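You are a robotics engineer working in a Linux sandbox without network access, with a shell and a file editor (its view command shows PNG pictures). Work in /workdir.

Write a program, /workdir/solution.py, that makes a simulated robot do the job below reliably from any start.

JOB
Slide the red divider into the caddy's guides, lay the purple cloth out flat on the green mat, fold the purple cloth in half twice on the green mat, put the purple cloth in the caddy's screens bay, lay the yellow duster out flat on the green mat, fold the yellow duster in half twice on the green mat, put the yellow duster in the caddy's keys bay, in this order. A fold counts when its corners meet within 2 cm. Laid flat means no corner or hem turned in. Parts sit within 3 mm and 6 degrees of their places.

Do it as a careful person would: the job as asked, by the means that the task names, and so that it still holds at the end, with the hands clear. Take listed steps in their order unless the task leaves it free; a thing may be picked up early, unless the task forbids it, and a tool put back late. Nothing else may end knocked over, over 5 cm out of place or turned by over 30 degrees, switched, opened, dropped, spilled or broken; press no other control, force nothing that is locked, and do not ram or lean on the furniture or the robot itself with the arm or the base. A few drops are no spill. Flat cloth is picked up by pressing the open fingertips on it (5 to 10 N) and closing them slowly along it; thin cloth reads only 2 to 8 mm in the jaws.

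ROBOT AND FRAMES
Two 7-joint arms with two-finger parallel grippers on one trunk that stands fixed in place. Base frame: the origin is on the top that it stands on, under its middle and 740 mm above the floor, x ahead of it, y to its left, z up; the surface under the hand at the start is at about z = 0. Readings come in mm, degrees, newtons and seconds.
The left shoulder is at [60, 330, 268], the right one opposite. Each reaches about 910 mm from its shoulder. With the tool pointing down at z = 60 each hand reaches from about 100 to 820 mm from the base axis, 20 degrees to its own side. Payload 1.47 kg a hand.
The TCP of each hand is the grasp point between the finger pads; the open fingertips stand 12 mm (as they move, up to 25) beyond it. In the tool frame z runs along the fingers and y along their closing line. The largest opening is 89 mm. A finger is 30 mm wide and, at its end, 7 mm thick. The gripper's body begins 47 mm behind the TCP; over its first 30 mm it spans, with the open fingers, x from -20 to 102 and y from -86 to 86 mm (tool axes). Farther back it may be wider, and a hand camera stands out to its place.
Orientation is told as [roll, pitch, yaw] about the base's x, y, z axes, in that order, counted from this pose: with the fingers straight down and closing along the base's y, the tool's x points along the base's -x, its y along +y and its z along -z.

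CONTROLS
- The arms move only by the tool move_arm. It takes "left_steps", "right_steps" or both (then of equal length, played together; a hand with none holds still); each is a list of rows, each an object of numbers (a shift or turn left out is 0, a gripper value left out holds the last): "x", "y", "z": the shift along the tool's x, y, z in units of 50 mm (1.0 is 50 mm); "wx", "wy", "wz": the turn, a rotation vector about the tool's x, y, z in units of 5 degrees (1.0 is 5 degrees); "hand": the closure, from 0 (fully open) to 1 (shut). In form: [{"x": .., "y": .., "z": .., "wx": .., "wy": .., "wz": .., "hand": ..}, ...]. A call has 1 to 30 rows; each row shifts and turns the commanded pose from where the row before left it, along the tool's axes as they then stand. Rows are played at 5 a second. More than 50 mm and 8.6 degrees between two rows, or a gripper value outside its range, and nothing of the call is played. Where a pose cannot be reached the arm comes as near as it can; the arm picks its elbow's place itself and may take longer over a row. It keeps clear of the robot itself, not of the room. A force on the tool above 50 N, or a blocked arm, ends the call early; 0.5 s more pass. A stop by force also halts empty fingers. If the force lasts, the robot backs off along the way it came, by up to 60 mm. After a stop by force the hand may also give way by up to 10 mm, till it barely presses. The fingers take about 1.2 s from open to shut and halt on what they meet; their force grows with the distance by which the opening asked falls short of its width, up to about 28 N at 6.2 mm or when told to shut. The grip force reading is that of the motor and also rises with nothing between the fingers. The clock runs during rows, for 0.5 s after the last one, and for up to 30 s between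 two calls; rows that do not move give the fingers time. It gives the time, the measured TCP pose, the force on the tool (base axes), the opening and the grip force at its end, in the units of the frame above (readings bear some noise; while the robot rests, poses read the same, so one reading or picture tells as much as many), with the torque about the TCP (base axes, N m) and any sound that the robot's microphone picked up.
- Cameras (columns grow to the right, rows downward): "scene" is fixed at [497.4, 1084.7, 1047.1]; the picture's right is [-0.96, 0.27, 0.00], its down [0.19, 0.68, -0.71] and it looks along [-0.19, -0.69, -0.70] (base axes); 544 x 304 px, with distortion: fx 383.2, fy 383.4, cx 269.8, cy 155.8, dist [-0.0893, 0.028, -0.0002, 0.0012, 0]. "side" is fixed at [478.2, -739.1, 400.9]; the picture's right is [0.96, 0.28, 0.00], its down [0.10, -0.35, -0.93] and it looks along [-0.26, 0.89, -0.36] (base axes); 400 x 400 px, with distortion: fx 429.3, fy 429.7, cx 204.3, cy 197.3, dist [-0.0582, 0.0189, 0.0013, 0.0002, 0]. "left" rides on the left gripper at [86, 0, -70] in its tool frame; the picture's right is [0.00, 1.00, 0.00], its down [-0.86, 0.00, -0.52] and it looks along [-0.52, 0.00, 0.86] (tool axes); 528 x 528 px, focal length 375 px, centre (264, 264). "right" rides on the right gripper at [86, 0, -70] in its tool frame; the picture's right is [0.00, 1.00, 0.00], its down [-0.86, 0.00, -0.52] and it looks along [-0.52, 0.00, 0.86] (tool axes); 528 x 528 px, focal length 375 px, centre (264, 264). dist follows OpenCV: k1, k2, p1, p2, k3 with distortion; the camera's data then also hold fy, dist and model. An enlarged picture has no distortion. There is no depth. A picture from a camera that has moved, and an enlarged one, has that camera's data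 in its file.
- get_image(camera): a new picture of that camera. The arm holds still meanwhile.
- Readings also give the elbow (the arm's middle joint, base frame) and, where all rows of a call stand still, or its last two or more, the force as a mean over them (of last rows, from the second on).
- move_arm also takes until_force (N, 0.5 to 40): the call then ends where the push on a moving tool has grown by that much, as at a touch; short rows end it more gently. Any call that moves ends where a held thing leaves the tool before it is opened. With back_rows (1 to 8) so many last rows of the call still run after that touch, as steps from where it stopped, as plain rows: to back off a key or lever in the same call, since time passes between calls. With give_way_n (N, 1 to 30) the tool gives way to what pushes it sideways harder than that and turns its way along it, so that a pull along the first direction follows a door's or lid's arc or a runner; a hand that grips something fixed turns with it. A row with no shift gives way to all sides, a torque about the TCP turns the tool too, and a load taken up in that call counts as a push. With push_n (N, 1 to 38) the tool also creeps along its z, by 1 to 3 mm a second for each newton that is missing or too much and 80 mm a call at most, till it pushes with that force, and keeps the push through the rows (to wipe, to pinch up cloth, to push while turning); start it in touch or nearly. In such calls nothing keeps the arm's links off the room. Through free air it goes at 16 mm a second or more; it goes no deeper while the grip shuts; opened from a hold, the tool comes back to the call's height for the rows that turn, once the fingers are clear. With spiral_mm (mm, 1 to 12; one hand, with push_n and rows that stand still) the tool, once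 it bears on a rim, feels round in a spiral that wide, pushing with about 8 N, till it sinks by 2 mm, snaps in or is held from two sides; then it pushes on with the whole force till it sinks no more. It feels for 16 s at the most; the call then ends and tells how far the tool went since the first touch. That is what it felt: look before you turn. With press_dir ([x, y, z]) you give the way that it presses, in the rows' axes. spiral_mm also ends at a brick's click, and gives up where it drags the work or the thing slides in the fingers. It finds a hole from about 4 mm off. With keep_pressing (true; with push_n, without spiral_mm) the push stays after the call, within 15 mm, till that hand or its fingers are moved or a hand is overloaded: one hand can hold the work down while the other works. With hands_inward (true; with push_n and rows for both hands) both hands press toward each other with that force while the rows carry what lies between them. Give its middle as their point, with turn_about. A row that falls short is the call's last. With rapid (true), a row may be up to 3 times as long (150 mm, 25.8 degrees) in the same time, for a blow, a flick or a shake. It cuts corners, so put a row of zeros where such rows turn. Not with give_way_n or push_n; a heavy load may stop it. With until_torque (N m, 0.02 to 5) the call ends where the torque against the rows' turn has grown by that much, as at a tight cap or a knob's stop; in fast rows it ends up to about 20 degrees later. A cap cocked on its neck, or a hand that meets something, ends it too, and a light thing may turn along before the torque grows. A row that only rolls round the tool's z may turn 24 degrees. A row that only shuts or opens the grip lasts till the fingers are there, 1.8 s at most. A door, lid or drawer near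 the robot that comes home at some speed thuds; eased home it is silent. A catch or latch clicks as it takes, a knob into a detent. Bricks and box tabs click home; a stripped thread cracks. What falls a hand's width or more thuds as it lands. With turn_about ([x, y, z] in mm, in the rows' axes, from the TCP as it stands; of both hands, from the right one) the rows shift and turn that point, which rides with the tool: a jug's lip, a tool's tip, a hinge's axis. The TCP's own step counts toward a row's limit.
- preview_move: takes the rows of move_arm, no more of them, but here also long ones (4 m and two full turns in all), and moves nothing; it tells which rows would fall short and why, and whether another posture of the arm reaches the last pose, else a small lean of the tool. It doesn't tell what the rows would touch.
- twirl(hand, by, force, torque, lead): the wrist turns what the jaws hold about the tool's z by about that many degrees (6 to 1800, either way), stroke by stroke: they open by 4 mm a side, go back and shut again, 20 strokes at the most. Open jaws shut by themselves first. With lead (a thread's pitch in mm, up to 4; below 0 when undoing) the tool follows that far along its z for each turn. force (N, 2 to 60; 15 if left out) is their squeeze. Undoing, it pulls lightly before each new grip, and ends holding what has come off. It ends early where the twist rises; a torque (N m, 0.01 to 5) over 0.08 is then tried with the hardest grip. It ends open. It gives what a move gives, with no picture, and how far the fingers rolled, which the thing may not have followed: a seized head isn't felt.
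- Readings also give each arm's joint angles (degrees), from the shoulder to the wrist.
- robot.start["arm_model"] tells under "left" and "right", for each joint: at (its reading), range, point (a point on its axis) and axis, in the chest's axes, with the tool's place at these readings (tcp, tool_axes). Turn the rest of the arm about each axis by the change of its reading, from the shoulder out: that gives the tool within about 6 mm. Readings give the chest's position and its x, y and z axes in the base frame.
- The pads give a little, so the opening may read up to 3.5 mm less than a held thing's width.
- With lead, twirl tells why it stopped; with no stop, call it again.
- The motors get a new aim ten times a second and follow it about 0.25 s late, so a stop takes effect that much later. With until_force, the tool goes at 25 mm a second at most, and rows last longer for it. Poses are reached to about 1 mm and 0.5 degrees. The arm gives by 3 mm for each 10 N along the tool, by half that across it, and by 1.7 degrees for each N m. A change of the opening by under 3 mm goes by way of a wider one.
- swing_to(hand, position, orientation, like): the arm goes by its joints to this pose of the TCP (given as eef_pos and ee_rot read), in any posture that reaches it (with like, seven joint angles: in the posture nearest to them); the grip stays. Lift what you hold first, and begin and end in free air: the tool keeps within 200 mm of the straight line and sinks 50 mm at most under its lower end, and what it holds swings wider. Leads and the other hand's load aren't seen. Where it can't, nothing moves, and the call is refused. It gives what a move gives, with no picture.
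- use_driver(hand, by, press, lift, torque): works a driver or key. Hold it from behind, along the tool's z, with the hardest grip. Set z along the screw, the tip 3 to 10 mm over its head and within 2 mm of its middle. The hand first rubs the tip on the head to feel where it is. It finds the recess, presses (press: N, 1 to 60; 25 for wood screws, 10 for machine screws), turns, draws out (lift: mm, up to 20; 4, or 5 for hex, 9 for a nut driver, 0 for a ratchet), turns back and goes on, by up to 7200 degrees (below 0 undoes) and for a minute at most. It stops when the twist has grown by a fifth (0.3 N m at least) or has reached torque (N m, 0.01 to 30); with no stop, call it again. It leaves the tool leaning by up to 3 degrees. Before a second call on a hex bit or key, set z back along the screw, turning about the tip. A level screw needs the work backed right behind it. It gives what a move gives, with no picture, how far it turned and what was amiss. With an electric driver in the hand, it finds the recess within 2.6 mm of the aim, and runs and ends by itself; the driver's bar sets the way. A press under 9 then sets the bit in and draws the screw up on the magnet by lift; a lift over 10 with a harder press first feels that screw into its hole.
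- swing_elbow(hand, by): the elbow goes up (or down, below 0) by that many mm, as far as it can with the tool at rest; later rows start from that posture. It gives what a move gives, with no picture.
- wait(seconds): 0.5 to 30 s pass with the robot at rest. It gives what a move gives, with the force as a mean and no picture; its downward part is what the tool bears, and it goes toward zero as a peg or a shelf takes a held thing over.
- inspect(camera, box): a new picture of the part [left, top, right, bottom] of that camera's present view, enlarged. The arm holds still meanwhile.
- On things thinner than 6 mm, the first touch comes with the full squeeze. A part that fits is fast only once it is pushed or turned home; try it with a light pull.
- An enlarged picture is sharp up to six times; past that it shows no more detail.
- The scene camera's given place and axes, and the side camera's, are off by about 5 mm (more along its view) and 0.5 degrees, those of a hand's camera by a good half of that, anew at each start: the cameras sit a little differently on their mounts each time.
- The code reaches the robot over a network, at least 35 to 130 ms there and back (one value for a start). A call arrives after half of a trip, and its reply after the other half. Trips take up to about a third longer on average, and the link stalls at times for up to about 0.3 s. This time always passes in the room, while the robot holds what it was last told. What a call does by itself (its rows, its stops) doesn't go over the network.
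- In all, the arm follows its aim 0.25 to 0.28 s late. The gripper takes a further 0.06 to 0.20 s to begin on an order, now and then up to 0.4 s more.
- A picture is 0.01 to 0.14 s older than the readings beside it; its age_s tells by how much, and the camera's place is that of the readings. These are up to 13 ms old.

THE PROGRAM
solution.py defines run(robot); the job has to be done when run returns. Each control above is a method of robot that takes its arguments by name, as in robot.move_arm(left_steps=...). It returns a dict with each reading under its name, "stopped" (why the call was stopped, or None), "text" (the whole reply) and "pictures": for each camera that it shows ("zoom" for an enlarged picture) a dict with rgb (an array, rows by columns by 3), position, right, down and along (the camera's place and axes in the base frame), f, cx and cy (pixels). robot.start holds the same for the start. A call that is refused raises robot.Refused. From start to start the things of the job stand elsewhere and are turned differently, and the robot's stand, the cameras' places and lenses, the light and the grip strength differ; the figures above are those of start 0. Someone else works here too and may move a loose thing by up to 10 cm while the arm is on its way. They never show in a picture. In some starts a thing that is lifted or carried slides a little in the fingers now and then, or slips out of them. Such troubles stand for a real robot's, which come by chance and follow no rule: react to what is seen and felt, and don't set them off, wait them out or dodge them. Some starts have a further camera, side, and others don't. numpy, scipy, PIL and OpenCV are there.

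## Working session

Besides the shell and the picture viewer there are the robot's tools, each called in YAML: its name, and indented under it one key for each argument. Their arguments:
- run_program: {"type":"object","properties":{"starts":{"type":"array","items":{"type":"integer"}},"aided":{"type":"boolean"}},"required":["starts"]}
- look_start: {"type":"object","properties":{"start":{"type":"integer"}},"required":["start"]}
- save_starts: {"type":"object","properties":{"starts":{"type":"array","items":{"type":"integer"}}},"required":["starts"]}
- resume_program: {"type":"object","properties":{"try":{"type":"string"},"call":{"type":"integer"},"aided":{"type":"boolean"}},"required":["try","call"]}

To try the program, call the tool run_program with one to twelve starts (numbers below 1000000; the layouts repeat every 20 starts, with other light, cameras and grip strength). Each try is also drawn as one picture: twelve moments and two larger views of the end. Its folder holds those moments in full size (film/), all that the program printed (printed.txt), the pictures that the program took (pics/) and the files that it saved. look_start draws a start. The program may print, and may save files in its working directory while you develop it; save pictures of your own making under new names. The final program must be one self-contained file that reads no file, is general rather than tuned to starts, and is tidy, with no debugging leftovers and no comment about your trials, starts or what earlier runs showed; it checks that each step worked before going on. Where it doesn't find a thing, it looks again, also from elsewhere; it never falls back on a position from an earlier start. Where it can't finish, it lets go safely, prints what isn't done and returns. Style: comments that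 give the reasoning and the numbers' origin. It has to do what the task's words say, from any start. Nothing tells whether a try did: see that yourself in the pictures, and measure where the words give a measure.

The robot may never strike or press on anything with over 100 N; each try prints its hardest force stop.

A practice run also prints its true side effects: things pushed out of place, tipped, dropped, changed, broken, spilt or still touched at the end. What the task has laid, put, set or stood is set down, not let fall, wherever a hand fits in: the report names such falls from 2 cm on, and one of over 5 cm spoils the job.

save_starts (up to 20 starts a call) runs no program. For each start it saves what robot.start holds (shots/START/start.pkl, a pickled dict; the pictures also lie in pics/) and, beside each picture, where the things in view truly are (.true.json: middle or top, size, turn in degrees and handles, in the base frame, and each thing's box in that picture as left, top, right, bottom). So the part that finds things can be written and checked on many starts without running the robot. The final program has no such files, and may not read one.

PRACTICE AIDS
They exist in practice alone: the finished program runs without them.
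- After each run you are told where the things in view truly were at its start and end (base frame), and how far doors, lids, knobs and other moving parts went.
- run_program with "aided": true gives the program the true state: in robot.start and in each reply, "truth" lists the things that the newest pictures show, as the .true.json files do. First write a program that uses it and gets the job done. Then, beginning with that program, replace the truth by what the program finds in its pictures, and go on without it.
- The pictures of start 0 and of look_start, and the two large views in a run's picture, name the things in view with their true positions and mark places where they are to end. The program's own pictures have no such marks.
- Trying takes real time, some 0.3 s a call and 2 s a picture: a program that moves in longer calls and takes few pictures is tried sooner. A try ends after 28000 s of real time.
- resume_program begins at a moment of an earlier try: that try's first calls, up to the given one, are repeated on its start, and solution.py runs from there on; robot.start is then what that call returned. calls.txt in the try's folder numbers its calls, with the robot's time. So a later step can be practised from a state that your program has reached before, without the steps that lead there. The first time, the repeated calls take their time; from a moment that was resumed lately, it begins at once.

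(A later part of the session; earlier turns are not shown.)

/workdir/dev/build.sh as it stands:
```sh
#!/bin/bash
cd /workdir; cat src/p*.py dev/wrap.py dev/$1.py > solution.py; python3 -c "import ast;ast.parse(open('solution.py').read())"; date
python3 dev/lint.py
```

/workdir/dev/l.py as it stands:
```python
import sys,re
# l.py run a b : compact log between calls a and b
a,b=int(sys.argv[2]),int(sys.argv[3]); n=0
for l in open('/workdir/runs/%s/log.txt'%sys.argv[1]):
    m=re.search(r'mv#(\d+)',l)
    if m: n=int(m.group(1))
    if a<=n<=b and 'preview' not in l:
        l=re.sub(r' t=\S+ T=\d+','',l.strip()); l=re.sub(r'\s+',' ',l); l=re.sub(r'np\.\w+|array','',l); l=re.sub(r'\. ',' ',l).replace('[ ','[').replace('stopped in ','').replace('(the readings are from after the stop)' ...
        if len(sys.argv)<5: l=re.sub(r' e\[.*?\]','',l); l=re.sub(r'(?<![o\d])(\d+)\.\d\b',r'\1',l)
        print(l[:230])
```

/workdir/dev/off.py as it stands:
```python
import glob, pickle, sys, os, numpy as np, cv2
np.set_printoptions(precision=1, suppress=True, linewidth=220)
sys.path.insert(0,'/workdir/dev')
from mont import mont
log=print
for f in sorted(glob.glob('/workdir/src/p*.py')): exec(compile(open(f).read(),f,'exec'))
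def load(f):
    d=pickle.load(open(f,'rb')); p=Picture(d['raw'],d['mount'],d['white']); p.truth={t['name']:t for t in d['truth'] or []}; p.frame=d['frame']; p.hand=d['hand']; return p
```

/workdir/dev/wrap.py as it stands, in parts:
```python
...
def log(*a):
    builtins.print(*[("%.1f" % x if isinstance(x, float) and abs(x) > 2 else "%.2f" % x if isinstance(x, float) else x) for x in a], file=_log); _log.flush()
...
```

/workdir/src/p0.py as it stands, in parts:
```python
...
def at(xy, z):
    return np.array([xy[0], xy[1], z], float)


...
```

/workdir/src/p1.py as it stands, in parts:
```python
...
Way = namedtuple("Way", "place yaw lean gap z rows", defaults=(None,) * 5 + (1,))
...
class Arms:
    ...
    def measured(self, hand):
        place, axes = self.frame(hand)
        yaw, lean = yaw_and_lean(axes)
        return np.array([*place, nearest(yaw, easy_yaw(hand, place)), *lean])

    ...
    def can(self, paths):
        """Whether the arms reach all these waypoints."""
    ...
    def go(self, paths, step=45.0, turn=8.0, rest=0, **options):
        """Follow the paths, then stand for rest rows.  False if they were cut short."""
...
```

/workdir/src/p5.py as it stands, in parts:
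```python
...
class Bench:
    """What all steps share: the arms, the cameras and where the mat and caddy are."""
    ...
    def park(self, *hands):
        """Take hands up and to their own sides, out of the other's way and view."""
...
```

run_program:
  starts: [21,22,23,24]
  aided: true

```text
start 21: the program ran to its end; ended at 623 s after 264 calls; force stops 0; side effects: none; picture: runs/032_start21/film.png
truly, at the start (base frame, mm): red divider middle [203.0, -25.0, 34.0], turned -8.0 degrees; purple cloth middle [248.0, 497.0, 20.0], its own corners [[263.0, 506.0, 1.0], [242.0, 410.0, 1.0], [242.0, 420.0, 2.0], [193.0, 580.0, 1.0]], 21% lying open; green mat top [320.0, 190.0, 2.0], turned 90.0 degrees; caddy's screens bay top [240.0, -165.0, 4.0], turned -90.0 degrees; yellow duster middle [456.0, 494.0, 20.0], its own corners [[497.0, 484.0, 1.0], [463.0, 382.0, 1.0], [393.0, 466.0, 38.0], [493.0, 584.0, 1.0]], 28% lying open; caddy's keys bay top [420.0, -165.0, 4.0], turned -90.0 degrees; cleaning caddy middle [330.0, -165.0, 23.0], turned -90.0 degrees; divider stand middle [203.0, -25.0, 11.0], turned -8.0 degrees
truly, at the end (base frame, mm): red divider middle [328.0, -165.0, 33.0], turned 90.0 degrees; purple cloth middle [352.0, 176.0, 4.0], its own corners [[224.0, 58.0, 3.0], [448.0, 60.0, 4.0], [456.0, 297.0, 3.0], [232.0, 294.0, 20.0]], 91% lying open; green mat top [320.0, 190.0, 2.0], turned 90.0 degrees; caddy's screens bay top [239.0, -165.0, 4.0], turned -90.0 degrees; yellow duster middle [456.0, 494.0, 20.0], its own corners [[497.0, 484.0, 1.0], [463.0, 382.0, 1.0], [393.0, 466.0, 38.0], [493.0, 584.0, 1.0]], 28% lying open; caddy's keys bay top [419.0, -165.0, 4.0], turned -90.0 degrees; cleaning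 caddy middle [329.0, -165.0, 23.0], turned -90.0 degrees; divider stand middle [203.0, -25.0, 11.0], turned -8.0 degrees; lead plug middle [260.0, -408.0, 7.0], turned 0.0 degrees; lead plug middle [296.0, -428.0, 7.0], turned 0.0 degrees; lead plug middle [188.0, -398.0, 7.0], turned 0.0 degrees; lead plug middle [224.0, -448.0, 7.0], turned 0.0 degrees

start 22: the program ran to its end; ended at 513 s after 209 calls; force stops 0; side effects: none; picture: runs/032_start22/film.png
truly, at the start (base frame, mm): red divider middle [270.0, -32.0, 34.0], turned -4.0 degrees; purple cloth middle [248.0, 497.0, 20.0], its own corners [[263.0, 506.0, 1.0], [242.0, 410.0, 1.0], [242.0, 420.0, 2.0], [193.0, 580.0, 1.0]], 21% lying open; green mat top [320.0, 190.0, 2.0], turned 90.0 degrees; caddy's screens bay top [240.0, -165.0, 4.0], turned -90.0 degrees; yellow duster middle [456.0, 494.0, 20.0], its own corners [[497.0, 484.0, 1.0], [463.0, 382.0, 1.0], [393.0, 466.0, 38.0], [493.0, 584.0, 1.0]], 28% lying open; caddy's keys bay top [420.0, -165.0, 4.0], turned -90.0 degrees; divider stand middle [270.0, -32.0, 11.0], turned -4.0 degrees; cleaning caddy middle [330.0, -165.0, 23.0], turned -90.0 degrees
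truly, at the end (base frame, mm): red divider middle [329.0, -165.0, 33.0], turned 90.0 degrees; purple cloth middle [359.0, 159.0, 4.0], its own corners [[231.0, 37.0, 3.0], [484.0, 34.0, 3.0], [486.0, 285.0, 3.0], [232.0, 289.0, 3.0]], 97% lying open; green mat top [320.0, 190.0, 2.0], turned 90.0 degrees; caddy's screens bay top [239.0, -164.0, 4.0], turned -90.0 degrees; yellow duster middle [456.0, 494.0, 20.0], its own corners [[497.0, 484.0, 1.0], [463.0, 382.0, 1.0], [393.0, 466.0, 38.0], [493.0, 584.0, 1.0]], 28% lying open; caddy's keys bay top [419.0, -164.0, 4.0], turned -90.0 degrees; cleaning caddy middle [329.0, -164.0, 23.0], turned -90.0 degrees; divider stand middle [270.0, -32.0, 11.0], turned -4.0 degrees; lead plug middle [260.0, -408.0, 7.0], turned 0.0 degrees; lead plug middle [296.0, -428.0, 7.0], turned 0.0 degrees; lead plug middle [188.0, -398.0, 7.0], turned 0.0 degrees; lead plug middle [224.0, -448.0, 7.0], turned 0.0 degrees

start 23: the program ran to its end; ended at 594 s after 249 calls; force stops 0; side effects: none; picture: runs/032_start23/film.png
truly, at the start (base frame, mm): red divider middle [307.0, -29.0, 34.0], turned 1.0 degrees; purple cloth middle [248.0, 497.0, 20.0], its own corners [[263.0, 506.0, 1.0], [242.0, 410.0, 1.0], [242.0, 420.0, 2.0], [193.0, 580.0, 1.0]], 21% lying open; green mat top [320.0, 190.0, 2.0], turned 90.0 degrees; caddy's screens bay top [240.0, -165.0, 4.0], turned -90.0 degrees; yellow duster middle [456.0, 494.0, 20.0], its own corners [[497.0, 484.0, 1.0], [463.0, 382.0, 1.0], [393.0, 466.0, 38.0], [493.0, 584.0, 1.0]], 28% lying open; caddy's keys bay top [420.0, -165.0, 4.0], turned -90.0 degrees; divider stand middle [307.0, -29.0, 11.0], turned 1.0 degrees; cleaning caddy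 middle [330.0, -165.0, 23.0], turned -90.0 degrees
truly, at the end (base frame, mm): red divider middle [330.0, -165.0, 33.0], turned 90.0 degrees; purple cloth middle [329.0, 178.0, 10.0], its own corners [[328.0, 275.0, 12.0], [350.0, 275.0, 3.0], [423.0, 76.0, 15.0], [348.0, 63.0, 26.0]], 39% lying open; green mat top [320.0, 190.0, 2.0], turned 90.0 degrees; caddy's screens bay top [240.0, -165.0, 4.0], turned -90.0 degrees; yellow duster middle [456.0, 494.0, 20.0], its own corners [[497.0, 484.0, 1.0], [463.0, 382.0, 1.0], [393.0, 466.0, 38.0], [493.0, 584.0, 1.0]], 28% lying open; caddy's keys bay top [420.0, -165.0, 4.0], turned -90.0 degrees; cleaning caddy middle [330.0, -165.0, 23.0], turned -90.0 degrees; divider stand middle [307.0, -29.0, 11.0], turned 1.0 degrees; lead plug middle [260.0, -408.0, 7.0], turned 0.0 degrees; lead plug middle [296.0, -428.0, 7.0], turned 0.0 degrees; lead plug middle [188.0, -398.0, 7.0], turned 0.0 degrees; lead plug middle [224.0, -448.0, 7.0], turned 0.0 degrees

start 24: the program ran to its end; ended at 304 s after 134 calls; force stops 0; side effects: none; picture: runs/032_start24/film.png
truly, at the start (base frame, mm): red divider middle [227.0, -31.0, 34.0], turned 3.0 degrees; purple cloth middle [248.0, 497.0, 20.0], its own corners [[263.0, 506.0, 1.0], [242.0, 410.0, 1.0], [242.0, 420.0, 2.0], [193.0, 580.0, 1.0]], 21% lying open; green mat top [320.0, 190.0, 2.0], turned 90.0 degrees; caddy's screens bay top [240.0, -165.0, 4.0], turned -90.0 degrees; yellow duster middle [456.0, 494.0, 20.0], its own corners [[497.0, 484.0, 1.0], [463.0, 382.0, 1.0], [393.0, 466.0, 38.0], [493.0, 584.0, 1.0]], 28% lying open; caddy's keys bay top [420.0, -165.0, 4.0], turned -90.0 degrees; divider stand middle [227.0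, -31.0, 11.0], turned 3.0 degrees; cleaning caddy middle [330.0, -165.0, 23.0], turned -90.0 degrees
truly, at the end (base frame, mm): red divider middle [329.0, -164.0, 33.0], turned 90.0 degrees; purple cloth middle [338.0, 169.0, 4.0], its own corners [[217.0, 39.0, 3.0], [451.0, 52.0, 3.0], [458.0, 294.0, 4.0], [207.0, 294.0, 3.0]], 96% lying open; green mat top [320.0, 190.0, 2.0], turned 90.0 degrees; caddy's screens bay top [240.0, -165.0, 4.0], turned -90.0 degrees; yellow duster middle [456.0, 494.0, 20.0], its own corners [[497.0, 484.0, 1.0], [463.0, 382.0, 1.0], [393.0, 466.0, 38.0], [493.0, 584.0, 1.0]], 28% lying open; caddy's keys bay top [420.0, -165.0, 4.0], turned -90.0 degrees; cleaning caddy middle [330.0, -165.0, 23.0], turned -90.0 degrees; divider stand middle [227.0, -32.0, 11.0], turned 3.0 degrees; lead plug middle [260.0, -408.0, 7.0], turned 0.0 degrees; lead plug middle [296.0, -428.0, 7.0], turned 0.0 degrees; lead plug middle [224.0, -448.0, 7.0], turned 0.0 degrees
```

```bash
cd /workdir; python3 dev/sum.py 032 | cut -c1-200; grep -h "TAKE\|KITE\|preview" runs/032_start2[12]/log.txt | sed 's/corners.*KITE/KITE/' | cut -c1-140; PACK=1 python3 dev/stages.py 0.62 8 runs/032_start21:1:17 runs/032_start22:1:17 runs/032_start23:1:17 runs/032_start24:1:17
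```

```text
21 26.0 0.60 C s p p p p p | D S231 D S241 D S231 D S261 D S253 S216 i i i i i (the purple cloth does not lie flat) T1162
22 21.0 0.50 C s p p | D S287 D S266 D S233 D S284 S189 i i i i i S215 i (the purple cloth does not lie flat) T886
23 26.0 0.60 C s p | D S280 S225 i D D S194 D S166 D S197 D S207 (the purple cloth does not lie flat) T1247
24 21.0 0.68 C s p | D S278 S181 i i i i S209 i FLAT AGAIN (the purple cloth does not stay folded) T415
TAKE 26.0 {'left': 1.5}
SHAPE k090 KITE 113.2 132 132 115.7 Edge(place=array([318.4,  29. ]), inward=array([1. , 0.3]))
SHAPE k096 KITE 119.6 132 132 111.2 Edge(place=array([318.6,  33.7]), inward=array([1. , 0.3]))
SHAPE k102 KITE 92.0 68 132 67.2 Edge(place=array([410.4,  63.6]), inward=array([-0.9,  0.4]))
TAKE 36.0 {'right': 2.9}
TAKE 32.0 {'left': 3.0}
SHAPE k127 KITE 86.2 132 36 47.1 Edge(place=array([379.8,  72.3]), inward=array([0.2, 1. ]))
TAKE 36.0 {'right': 7.6}
TAKE 36.0 {'left': 7.1}
SHAPE k152 KITE 103.0 112 44 84.5 Edge(place=array([383.1,  92.2]), inward=array([0.9, 0.5]))
TAKE 36.0 {'right': 2.0}
TAKE 26.0 {'left': 2.0}
SHAPE k176 KITE 89.3 132 92 82.2 Edge(place=array([433.6,  85.1]), inward=array([-0.1,  1. ]))
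TAKE 36.0 {'right': 1.8}
TAKE 36.0 {'left': 2.2}
SHAPE k201 KITE 56.3 44 32 107.3 Edge(place=array([312.5,  34.9]), inward=array([0.9, 0.3]))
SHAPE k207 KITE 50.4 44 40 120.5 Edge(place=array([333.4,  28.3]), inward=array([0.9, 0.5]))
SHAPE k213 KITE 59.8 40 64 71.4 Edge(place=array([417.8,  84. ]), inward=array([-1. ,  0.1]))
TAKE 36.0 {'right': 2.1}
TAKE 36.0 {'left': 2.5, 'right': 1.8}
TAKE 24.0 {'left': 1.6}
SHAPE k067 KITE 74.3 52 116 88.9 Edge(place=array([429.8,  61.3]), inward=array([-1. ,  0.2]))
TAKE 36.0 {'right': 8.2}
TAKE 21.0 {'left': 1.6}
SHAPE k091 KITE 70.7 84 132 99.0 Edge(place=array([461.9,  93.4]), inward=array([-1., -0.]))
TAKE 36.0 {'right': 2.4}
TAKE 21.0 {'left': 1.8}
SHAPE k115 KITE 73.3 64 132 49.3 Edge(place=array([468.5, 152.5]), inward=array([-1. , -0.1]))
TAKE 36.0 {'right': 2.1}
TAKE 21.0 {'left': 2.1}
SHAPE k139 KITE 73.8 88 108 112.4 Edge(place=array([438.2,  55.5]), inward=array([-0.,  1.]))
TAKE 36.0 {'right': 2.0}
TAKE 36.0 {'left': 2.3, 'right': 10.1}
TAKE 36.0 {'left': 7.8, 'right': 1.7}
```

View /workdir/tmp/m.png

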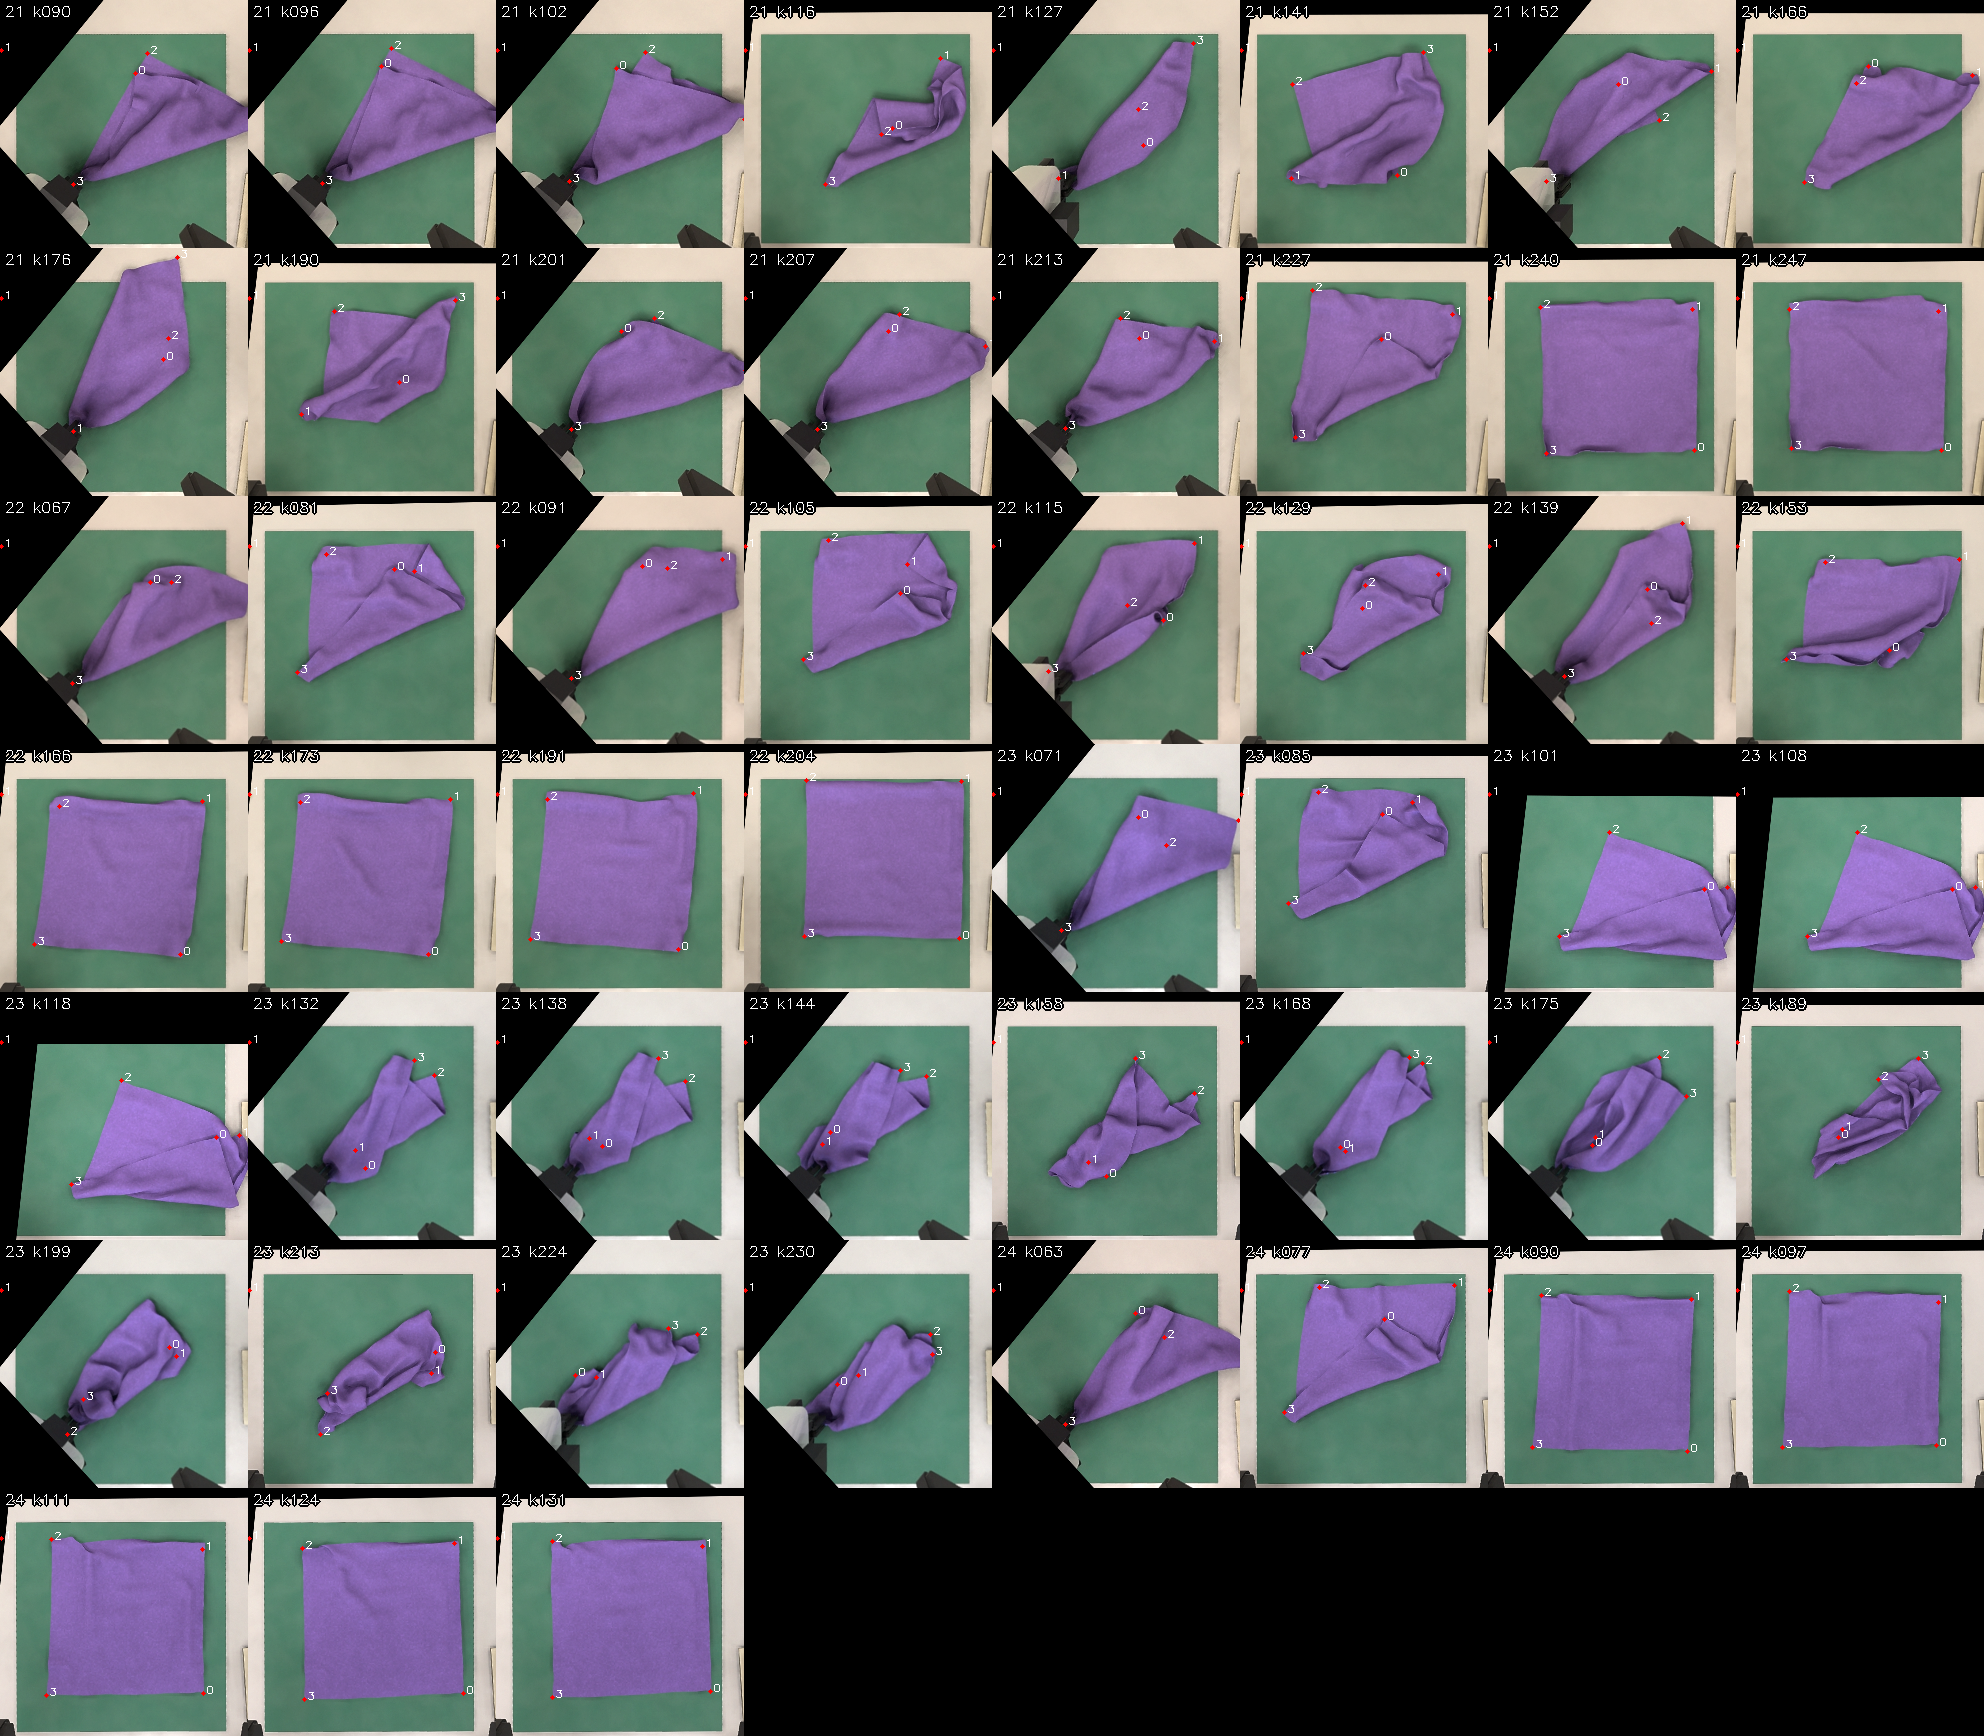

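```bash
cd /workdir && python3 dev/l.py 032_start24 131 140 | cut -c1-260; python3 dev/l.py 032_start23 85 99 | cut -c1-260; grep -h "PROBE\|SIGHT" runs/032_start2[12]/log.txt; grep "SHAPE" runs/032_start22/log.txt | tail -2
```

```text
mv#132 20 l [220 237 52 -86 -1 -0] F[0 -0 -0] o44.4 r [231 59 40 -266 -1 0] F[0 0 0] o44.0
mv#133 5 l [219 237 110 -86 -2 -0] F[0 0 0] o56.4 r [228 60 111 -266 -2 -0 ] F[1 -0 0] o56.0
AGAIN
PRINT Not done: spread, fold and stow the purple cloth; spread, fold and stow the yellow duster (the purple cloth does not stay folded)
mv#134 16 l [350 520 261 -147 -0 0] F[-0 -0 -0] o56.4 r [349 -139 261 -146 -0 0] F[-0 0 -0] o56.0
END real 415
mv#87 20 l [282 269 43 -66 -1 -0] F[-0 0 -0] o43.6 r [369 80 44 -246 -1 -1 ] F[0 -0 0] o43.7
mv#88 3 l [282 269 32 -66 -1 -0] F[-0 0 -0] o43.6 r [369 81 31 -246 -1 -1 ] F[-0 -0 0] o43.7
mv#89 12 l [294 275 27 -66 -1 -0] F[-4 -2 9] o17.2 r [383 87 27 -246 -1 -1] F[-1 -2 10] o17.8 {'push_n': 10}
mv#90 5 l [303 279 28 -66 -1 -0] F[-0 2 -2] o2.7 r [388 91 28 -246 -1 -0] F[-3 -1 4] o2.1 {'push_n': 6}
mv#91 3 l [306 282 38 -66 -1 -0] F[-0 -0 0 ] o2.7 r [394 92 37 -246 -1 -0] F[0 -0 -0] o2.1
TAKE 36 {'left': 2, 'right': 2}
mv#92 12 l [344 273 319 -90 0 0] F[0 -0 0] o2.7 r [344 73 320 -269 0 -0] F[-1 1 -0] o2.1
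mv#93 17 l [344 289 319 -90 -0 0] F[0 -2 -0] o2.7 r [346 58 319 -269 0 -0] F[0 1 -0] o2.1 {'until_force': 2} STOP row 7 (left hand): the force on the tool changed by as much as was asked; the commanded pose now lies on the row's l
SPAN 225 2 2
mv#94 20 l [272 288 49 -90 0 0] F[-0 -1 -0] o2.7 r [253 62 38 -269 0 -0] F[0 1 1] o2.1
mv#95 5 l [261 287 42 -90 -0 0] F[0 -0 -0] o2.7 r [252 62 38 -269 0 0 ] F[1 1 3] o2.1 {'until_force': 8}
mv#96 5 l [261 287 110 -90 -0 -0] F[-0 -0 0] o15.1 r [253 61 111 -269 0 -0] F[0 0 -0] o14.2
mv#97 17 r [348 -139 260 -146 0 0] F[0 -0 0] o14.2
mv#98 14 l [285 174 336 -180 -19 -0 ] F[0 0 0] o88.8
SIGHT [ 329.4 -164.7] [ 1.3 84.9]
PROBE 0.00 0.00 45.2
PROBE 0.00 -1.10 44.8
PROBE 0.00 1.10 44.7
PROBE 0.50 0.00 44.7
PROBE -0.50 0.00 4.1
SIGHT [ 329.6 -162.8] [ 0.5 83.1]
PROBE 0.00 0.00 45.0
PROBE 0.00 -1.10 5.5
SHAPE k191 cover 0.94 corners [[228, 326], [210, 80], [446, 57], [472, 299]] sides [246.8 236.7 243.3 245.1] missing [1.4 7.8 4.5 3.5] crooked [ 1.2  3.4 13.4  2. ]
SHAPE k204 cover 0.99 corners [[238, 286], [230, 34], [481, 30], [486, 282]] sides [251.3 250.8 251.9 248.3] missing [2.9 4.2 2.8 1.9] crooked [2.7 0.9 3.1 1.8]
```

```bash
cd /workdir && cat > dev/d6.py <<'E'
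def dev_run(robot):
    B = Bench(robot); A = B.arms; B.park("right"); out = []
    for yaw, gap, lean in ((-90, 44, (-2, 0)), (-90, 4, (0, 0)), (-270, 44, (-2, 0)), (-90, 44, (-2, -8)), (-180, 44, (0, 0))):
        row = []
        for y in (300, 270, 245, 220):
            A.go({"left": [Way(at((330, y), 120), yaw, lean, gap), Way(at((300, y), 33))]}, rest=1)
            lim = next((x for x in range(280, 170, -10) if not A.can({"left": Way(at((x, y), 33))})), 0)
            A.go({"left": Way(at((180, y), 33))}, step=8, rest=1)
            row.append((lim, A.measured("left").round().astype(int).tolist()))
            if y == 300: log("TEXT", A.reply["text"][:400].replace("\n", " | "))
            A.go({"left": Way(at((300, y), 60))})
        log("RES", yaw, gap, lean, row)
E
dev/build.sh d6 >/dev/null
```

```text
(no output)
```

run_program:
  starts: [24]
  aided: true

```text
start 24: the program ran to its end; ended at 141 s after 227 calls; force stops 0; side effects: none; picture: runs/033_start24/film.png
truly, at the start (base frame, mm): red divider middle [227.0, -31.0, 34.0], turned 3.0 degrees; purple cloth middle [248.0, 497.0, 20.0], its own corners [[263.0, 506.0, 1.0], [242.0, 410.0, 1.0], [242.0, 420.0, 2.0], [193.0, 580.0, 1.0]], 21% lying open; green mat top [320.0, 190.0, 2.0], turned 90.0 degrees; caddy's screens bay top [240.0, -165.0, 4.0], turned -90.0 degrees; yellow duster middle [456.0, 494.0, 20.0], its own corners [[497.0, 484.0, 1.0], [463.0, 382.0, 1.0], [393.0, 466.0, 38.0], [493.0, 584.0, 1.0]], 28% lying open; caddy's keys bay top [420.0, -165.0, 4.0], turned -90.0 degrees; divider stand middle [227.0, -31.0, 11.0], turned 3.0 degrees; cleaning caddy middle [330.0, -165.0, 23.0], turned -90.0 degrees
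truly, at the end (base frame, mm): red divider middle [227.0, -31.0, 34.0], turned 3.0 degrees; purple cloth middle [248.0, 497.0, 20.0], its own corners [[263.0, 506.0, 1.0], [242.0, 410.0, 1.0], [242.0, 420.0, 2.0], [193.0, 580.0, 1.0]], 21% lying open; green mat top [320.0, 190.0, 2.0], turned 90.0 degrees; caddy's screens bay top [240.0, -165.0, 4.0], turned -90.0 degrees; yellow duster middle [456.0, 494.0, 20.0], its own corners [[497.0, 484.0, 1.0], [463.0, 382.0, 1.0], [393.0, 466.0, 38.0], [493.0, 584.0, 1.0]], 28% lying open; caddy's keys bay top [420.0, -165.0, 4.0], turned -90.0 degrees; cleaning caddy middle [330.0, -165.0, 23.0], turned -90.0 degrees; divider stand middle [227.0, -31.0, 11.0], turned 3.0 degrees; lead plug middle [260.0, -408.0, 7.0], turned 0.0 degrees; lead plug middle [296.0, -428.0, 7.0], turned 0.0 degrees; lead plug middle [188.0, -398.0, 7.0], turned 0.0 degrees
```

```bash
cd /workdir && grep "RES\|TEXT\|EXC" runs/033_start24/log.txt; grep preview runs/033_start24/log.txt | head -3
```

```text
TEXT t: 12.2 | left_eef_pos: [251.9, 299.9, 32.9] | left_ee_rot: [2.0, 0.1, -90.0] | left_contact_force: [-0.6, 0.5, -0.1] | left_ft_torque: [0.02, -0.01, 0.01] | left_opening: 43.8 | left_grip_force: 0.0 | left_joint angles: [48.3, -54.1, -67.7, 180.3, -69.8, 52.8, 139.8] | left_elbow: [-52.8, 532.2, 456.4] | left hand out of reach, approached as far as the arm can: row 7 (row 7: the arm would meet the robot's body; sh
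RES -90 44 (-2, 0) [(240, [252, 300, 33, -90, -2, 0]), (230, [247, 270, 33, -90, -2, 0]), (220, [228, 244, 33, -90, -2, 0]), (190, [212, 220, 32, -90, -2, 0])]
TEXT t: 35.6 | left_eef_pos: [230.8, 299.2, 33.8] | left_ee_rot: [-0.3, 0.1, -89.9] | left_contact_force: [-1.0, 0.3, -0.4] | left_ft_torque: [0.01, 0.03, -0.05] | left_opening: 3.3 | left_grip_force: 0.0 | left_joint angles: [54.7, -102.2, -89.0, 181.0, -88.5, 102.5, 145.8] | left_elbow: [-62.9, 595.1, 204.7] | left hand out of reach, approached as far as the arm can: row 10 (row 10: joint 4 at its end (1 is at the sho
RES -90 4 (0, 0) [(220, [231, 299, 34, -90, 0, 0]), (210, [223, 269, 32, -90, 0, 0]), (200, [211, 244, 34, -90, 0, 0]), (180, [192, 219, 33, -90, 0, 0])]
TEXT t: 64.0 | left_eef_pos: [240.8, 300.0, 34.5] | left_ee_rot: [-2.0, 0.0, 90.3] | left_contact_force: [-1.1, 0.1, -0.5] | left_ft_torque: [-0.03, -0.03, -0.02] | left_opening: 43.1 | left_grip_force: 0.1 | left_joint angles: [53.9, -96.4, -87.2, 181.2, -88.7, 95.2, -34.9] | left_elbow: [-68.8, 595.7, 238.5] | left hand out of reach, approached as far as the arm can: row 8 (row 8: joint 4 at its end (1 is at the shoul
RES -270 44 (-2, 0) [(230, [241, 300, 34, -270, -2, 0]), (220, [234, 270, 34, -270, -2, 0]), (210, [223, 245, 33, -270, -2, 0]), (190, [204, 219, 33, -270, -2, 0])]
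TEXT t: 91.9 | left_eef_pos: [228.8, 299.3, 34.1] | left_ee_rot: [1.9, 8.1, -89.7] | left_contact_force: [0.2, 0.2, 0.9] | left_ft_torque: [-0.03, -0.02, 0.0] | left_opening: 43.1 | left_grip_force: 0.0 | left_joint angles: [66.8, -100.9, -85.4, 181.3, -90.1, 107.6, 157.0] | left_elbow: [-8.3, 612.8, 217.0] | left hand out of reach, approached as far as the arm can: row 10 (row 10: joint 4 at its end (1 is at the should
RES -90 44 (-2, -8) [(220, [229, 299, 34, -90, -2, -8]), (200, [212, 270, 34, -90, -2, -8]), (190, [200, 244, 32, -90, -2, -8]), (180, [192, 220, 33, -90, -2, -8])]
TEXT t: 118.7 | left_eef_pos: [236.5, 299.9, 33.3] | left_ee_rot: [-0.2, 0.2, 179.8] | left_contact_force: [0.2, -0.1, 0.2] | left_ft_torque: [0.01, 0.02, 0.0] | left_opening: 43.1 | left_grip_force: 0.1 | left_joint angles: [52.3, -75.2, -78.0, 181.0, -78.6, 75.0, 53.2] | left_elbow: [-69.8, 582.2, 354.2] | left hand out of reach, approached as far as the arm can: row 9 (row 9: joint 4 at its end (1 is at the shoulder)
RES -180 44 (0, 0) [(220, [236, 300, 33, -180, 0, 0]), (210, [223, 270, 32, -180, 0, 0]), (200, [210, 244, 34, -180, 0, 0]), (180, [193, 220, 32, -180, 0, 0])]
   preview 1 left hand would fall short: row 1 (row 1: joint 4 at its end (1 is at the shoulder); short by 10.0 mm and 0.0 degrees; another posture of the arm reaches the last pose)
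   preview 1 left hand would fall short: row 1 (row 1: the arm would meet the robot's body; short by 16.0 mm and 0.0 degrees; another posture of the arm reaches the last pose)
   preview 1 left hand would fall short: row 1 (row 1: the arm would meet the robot's body; short by 19.0 mm and 0.0 degrees; another posture of the arm reaches the last pose)
```

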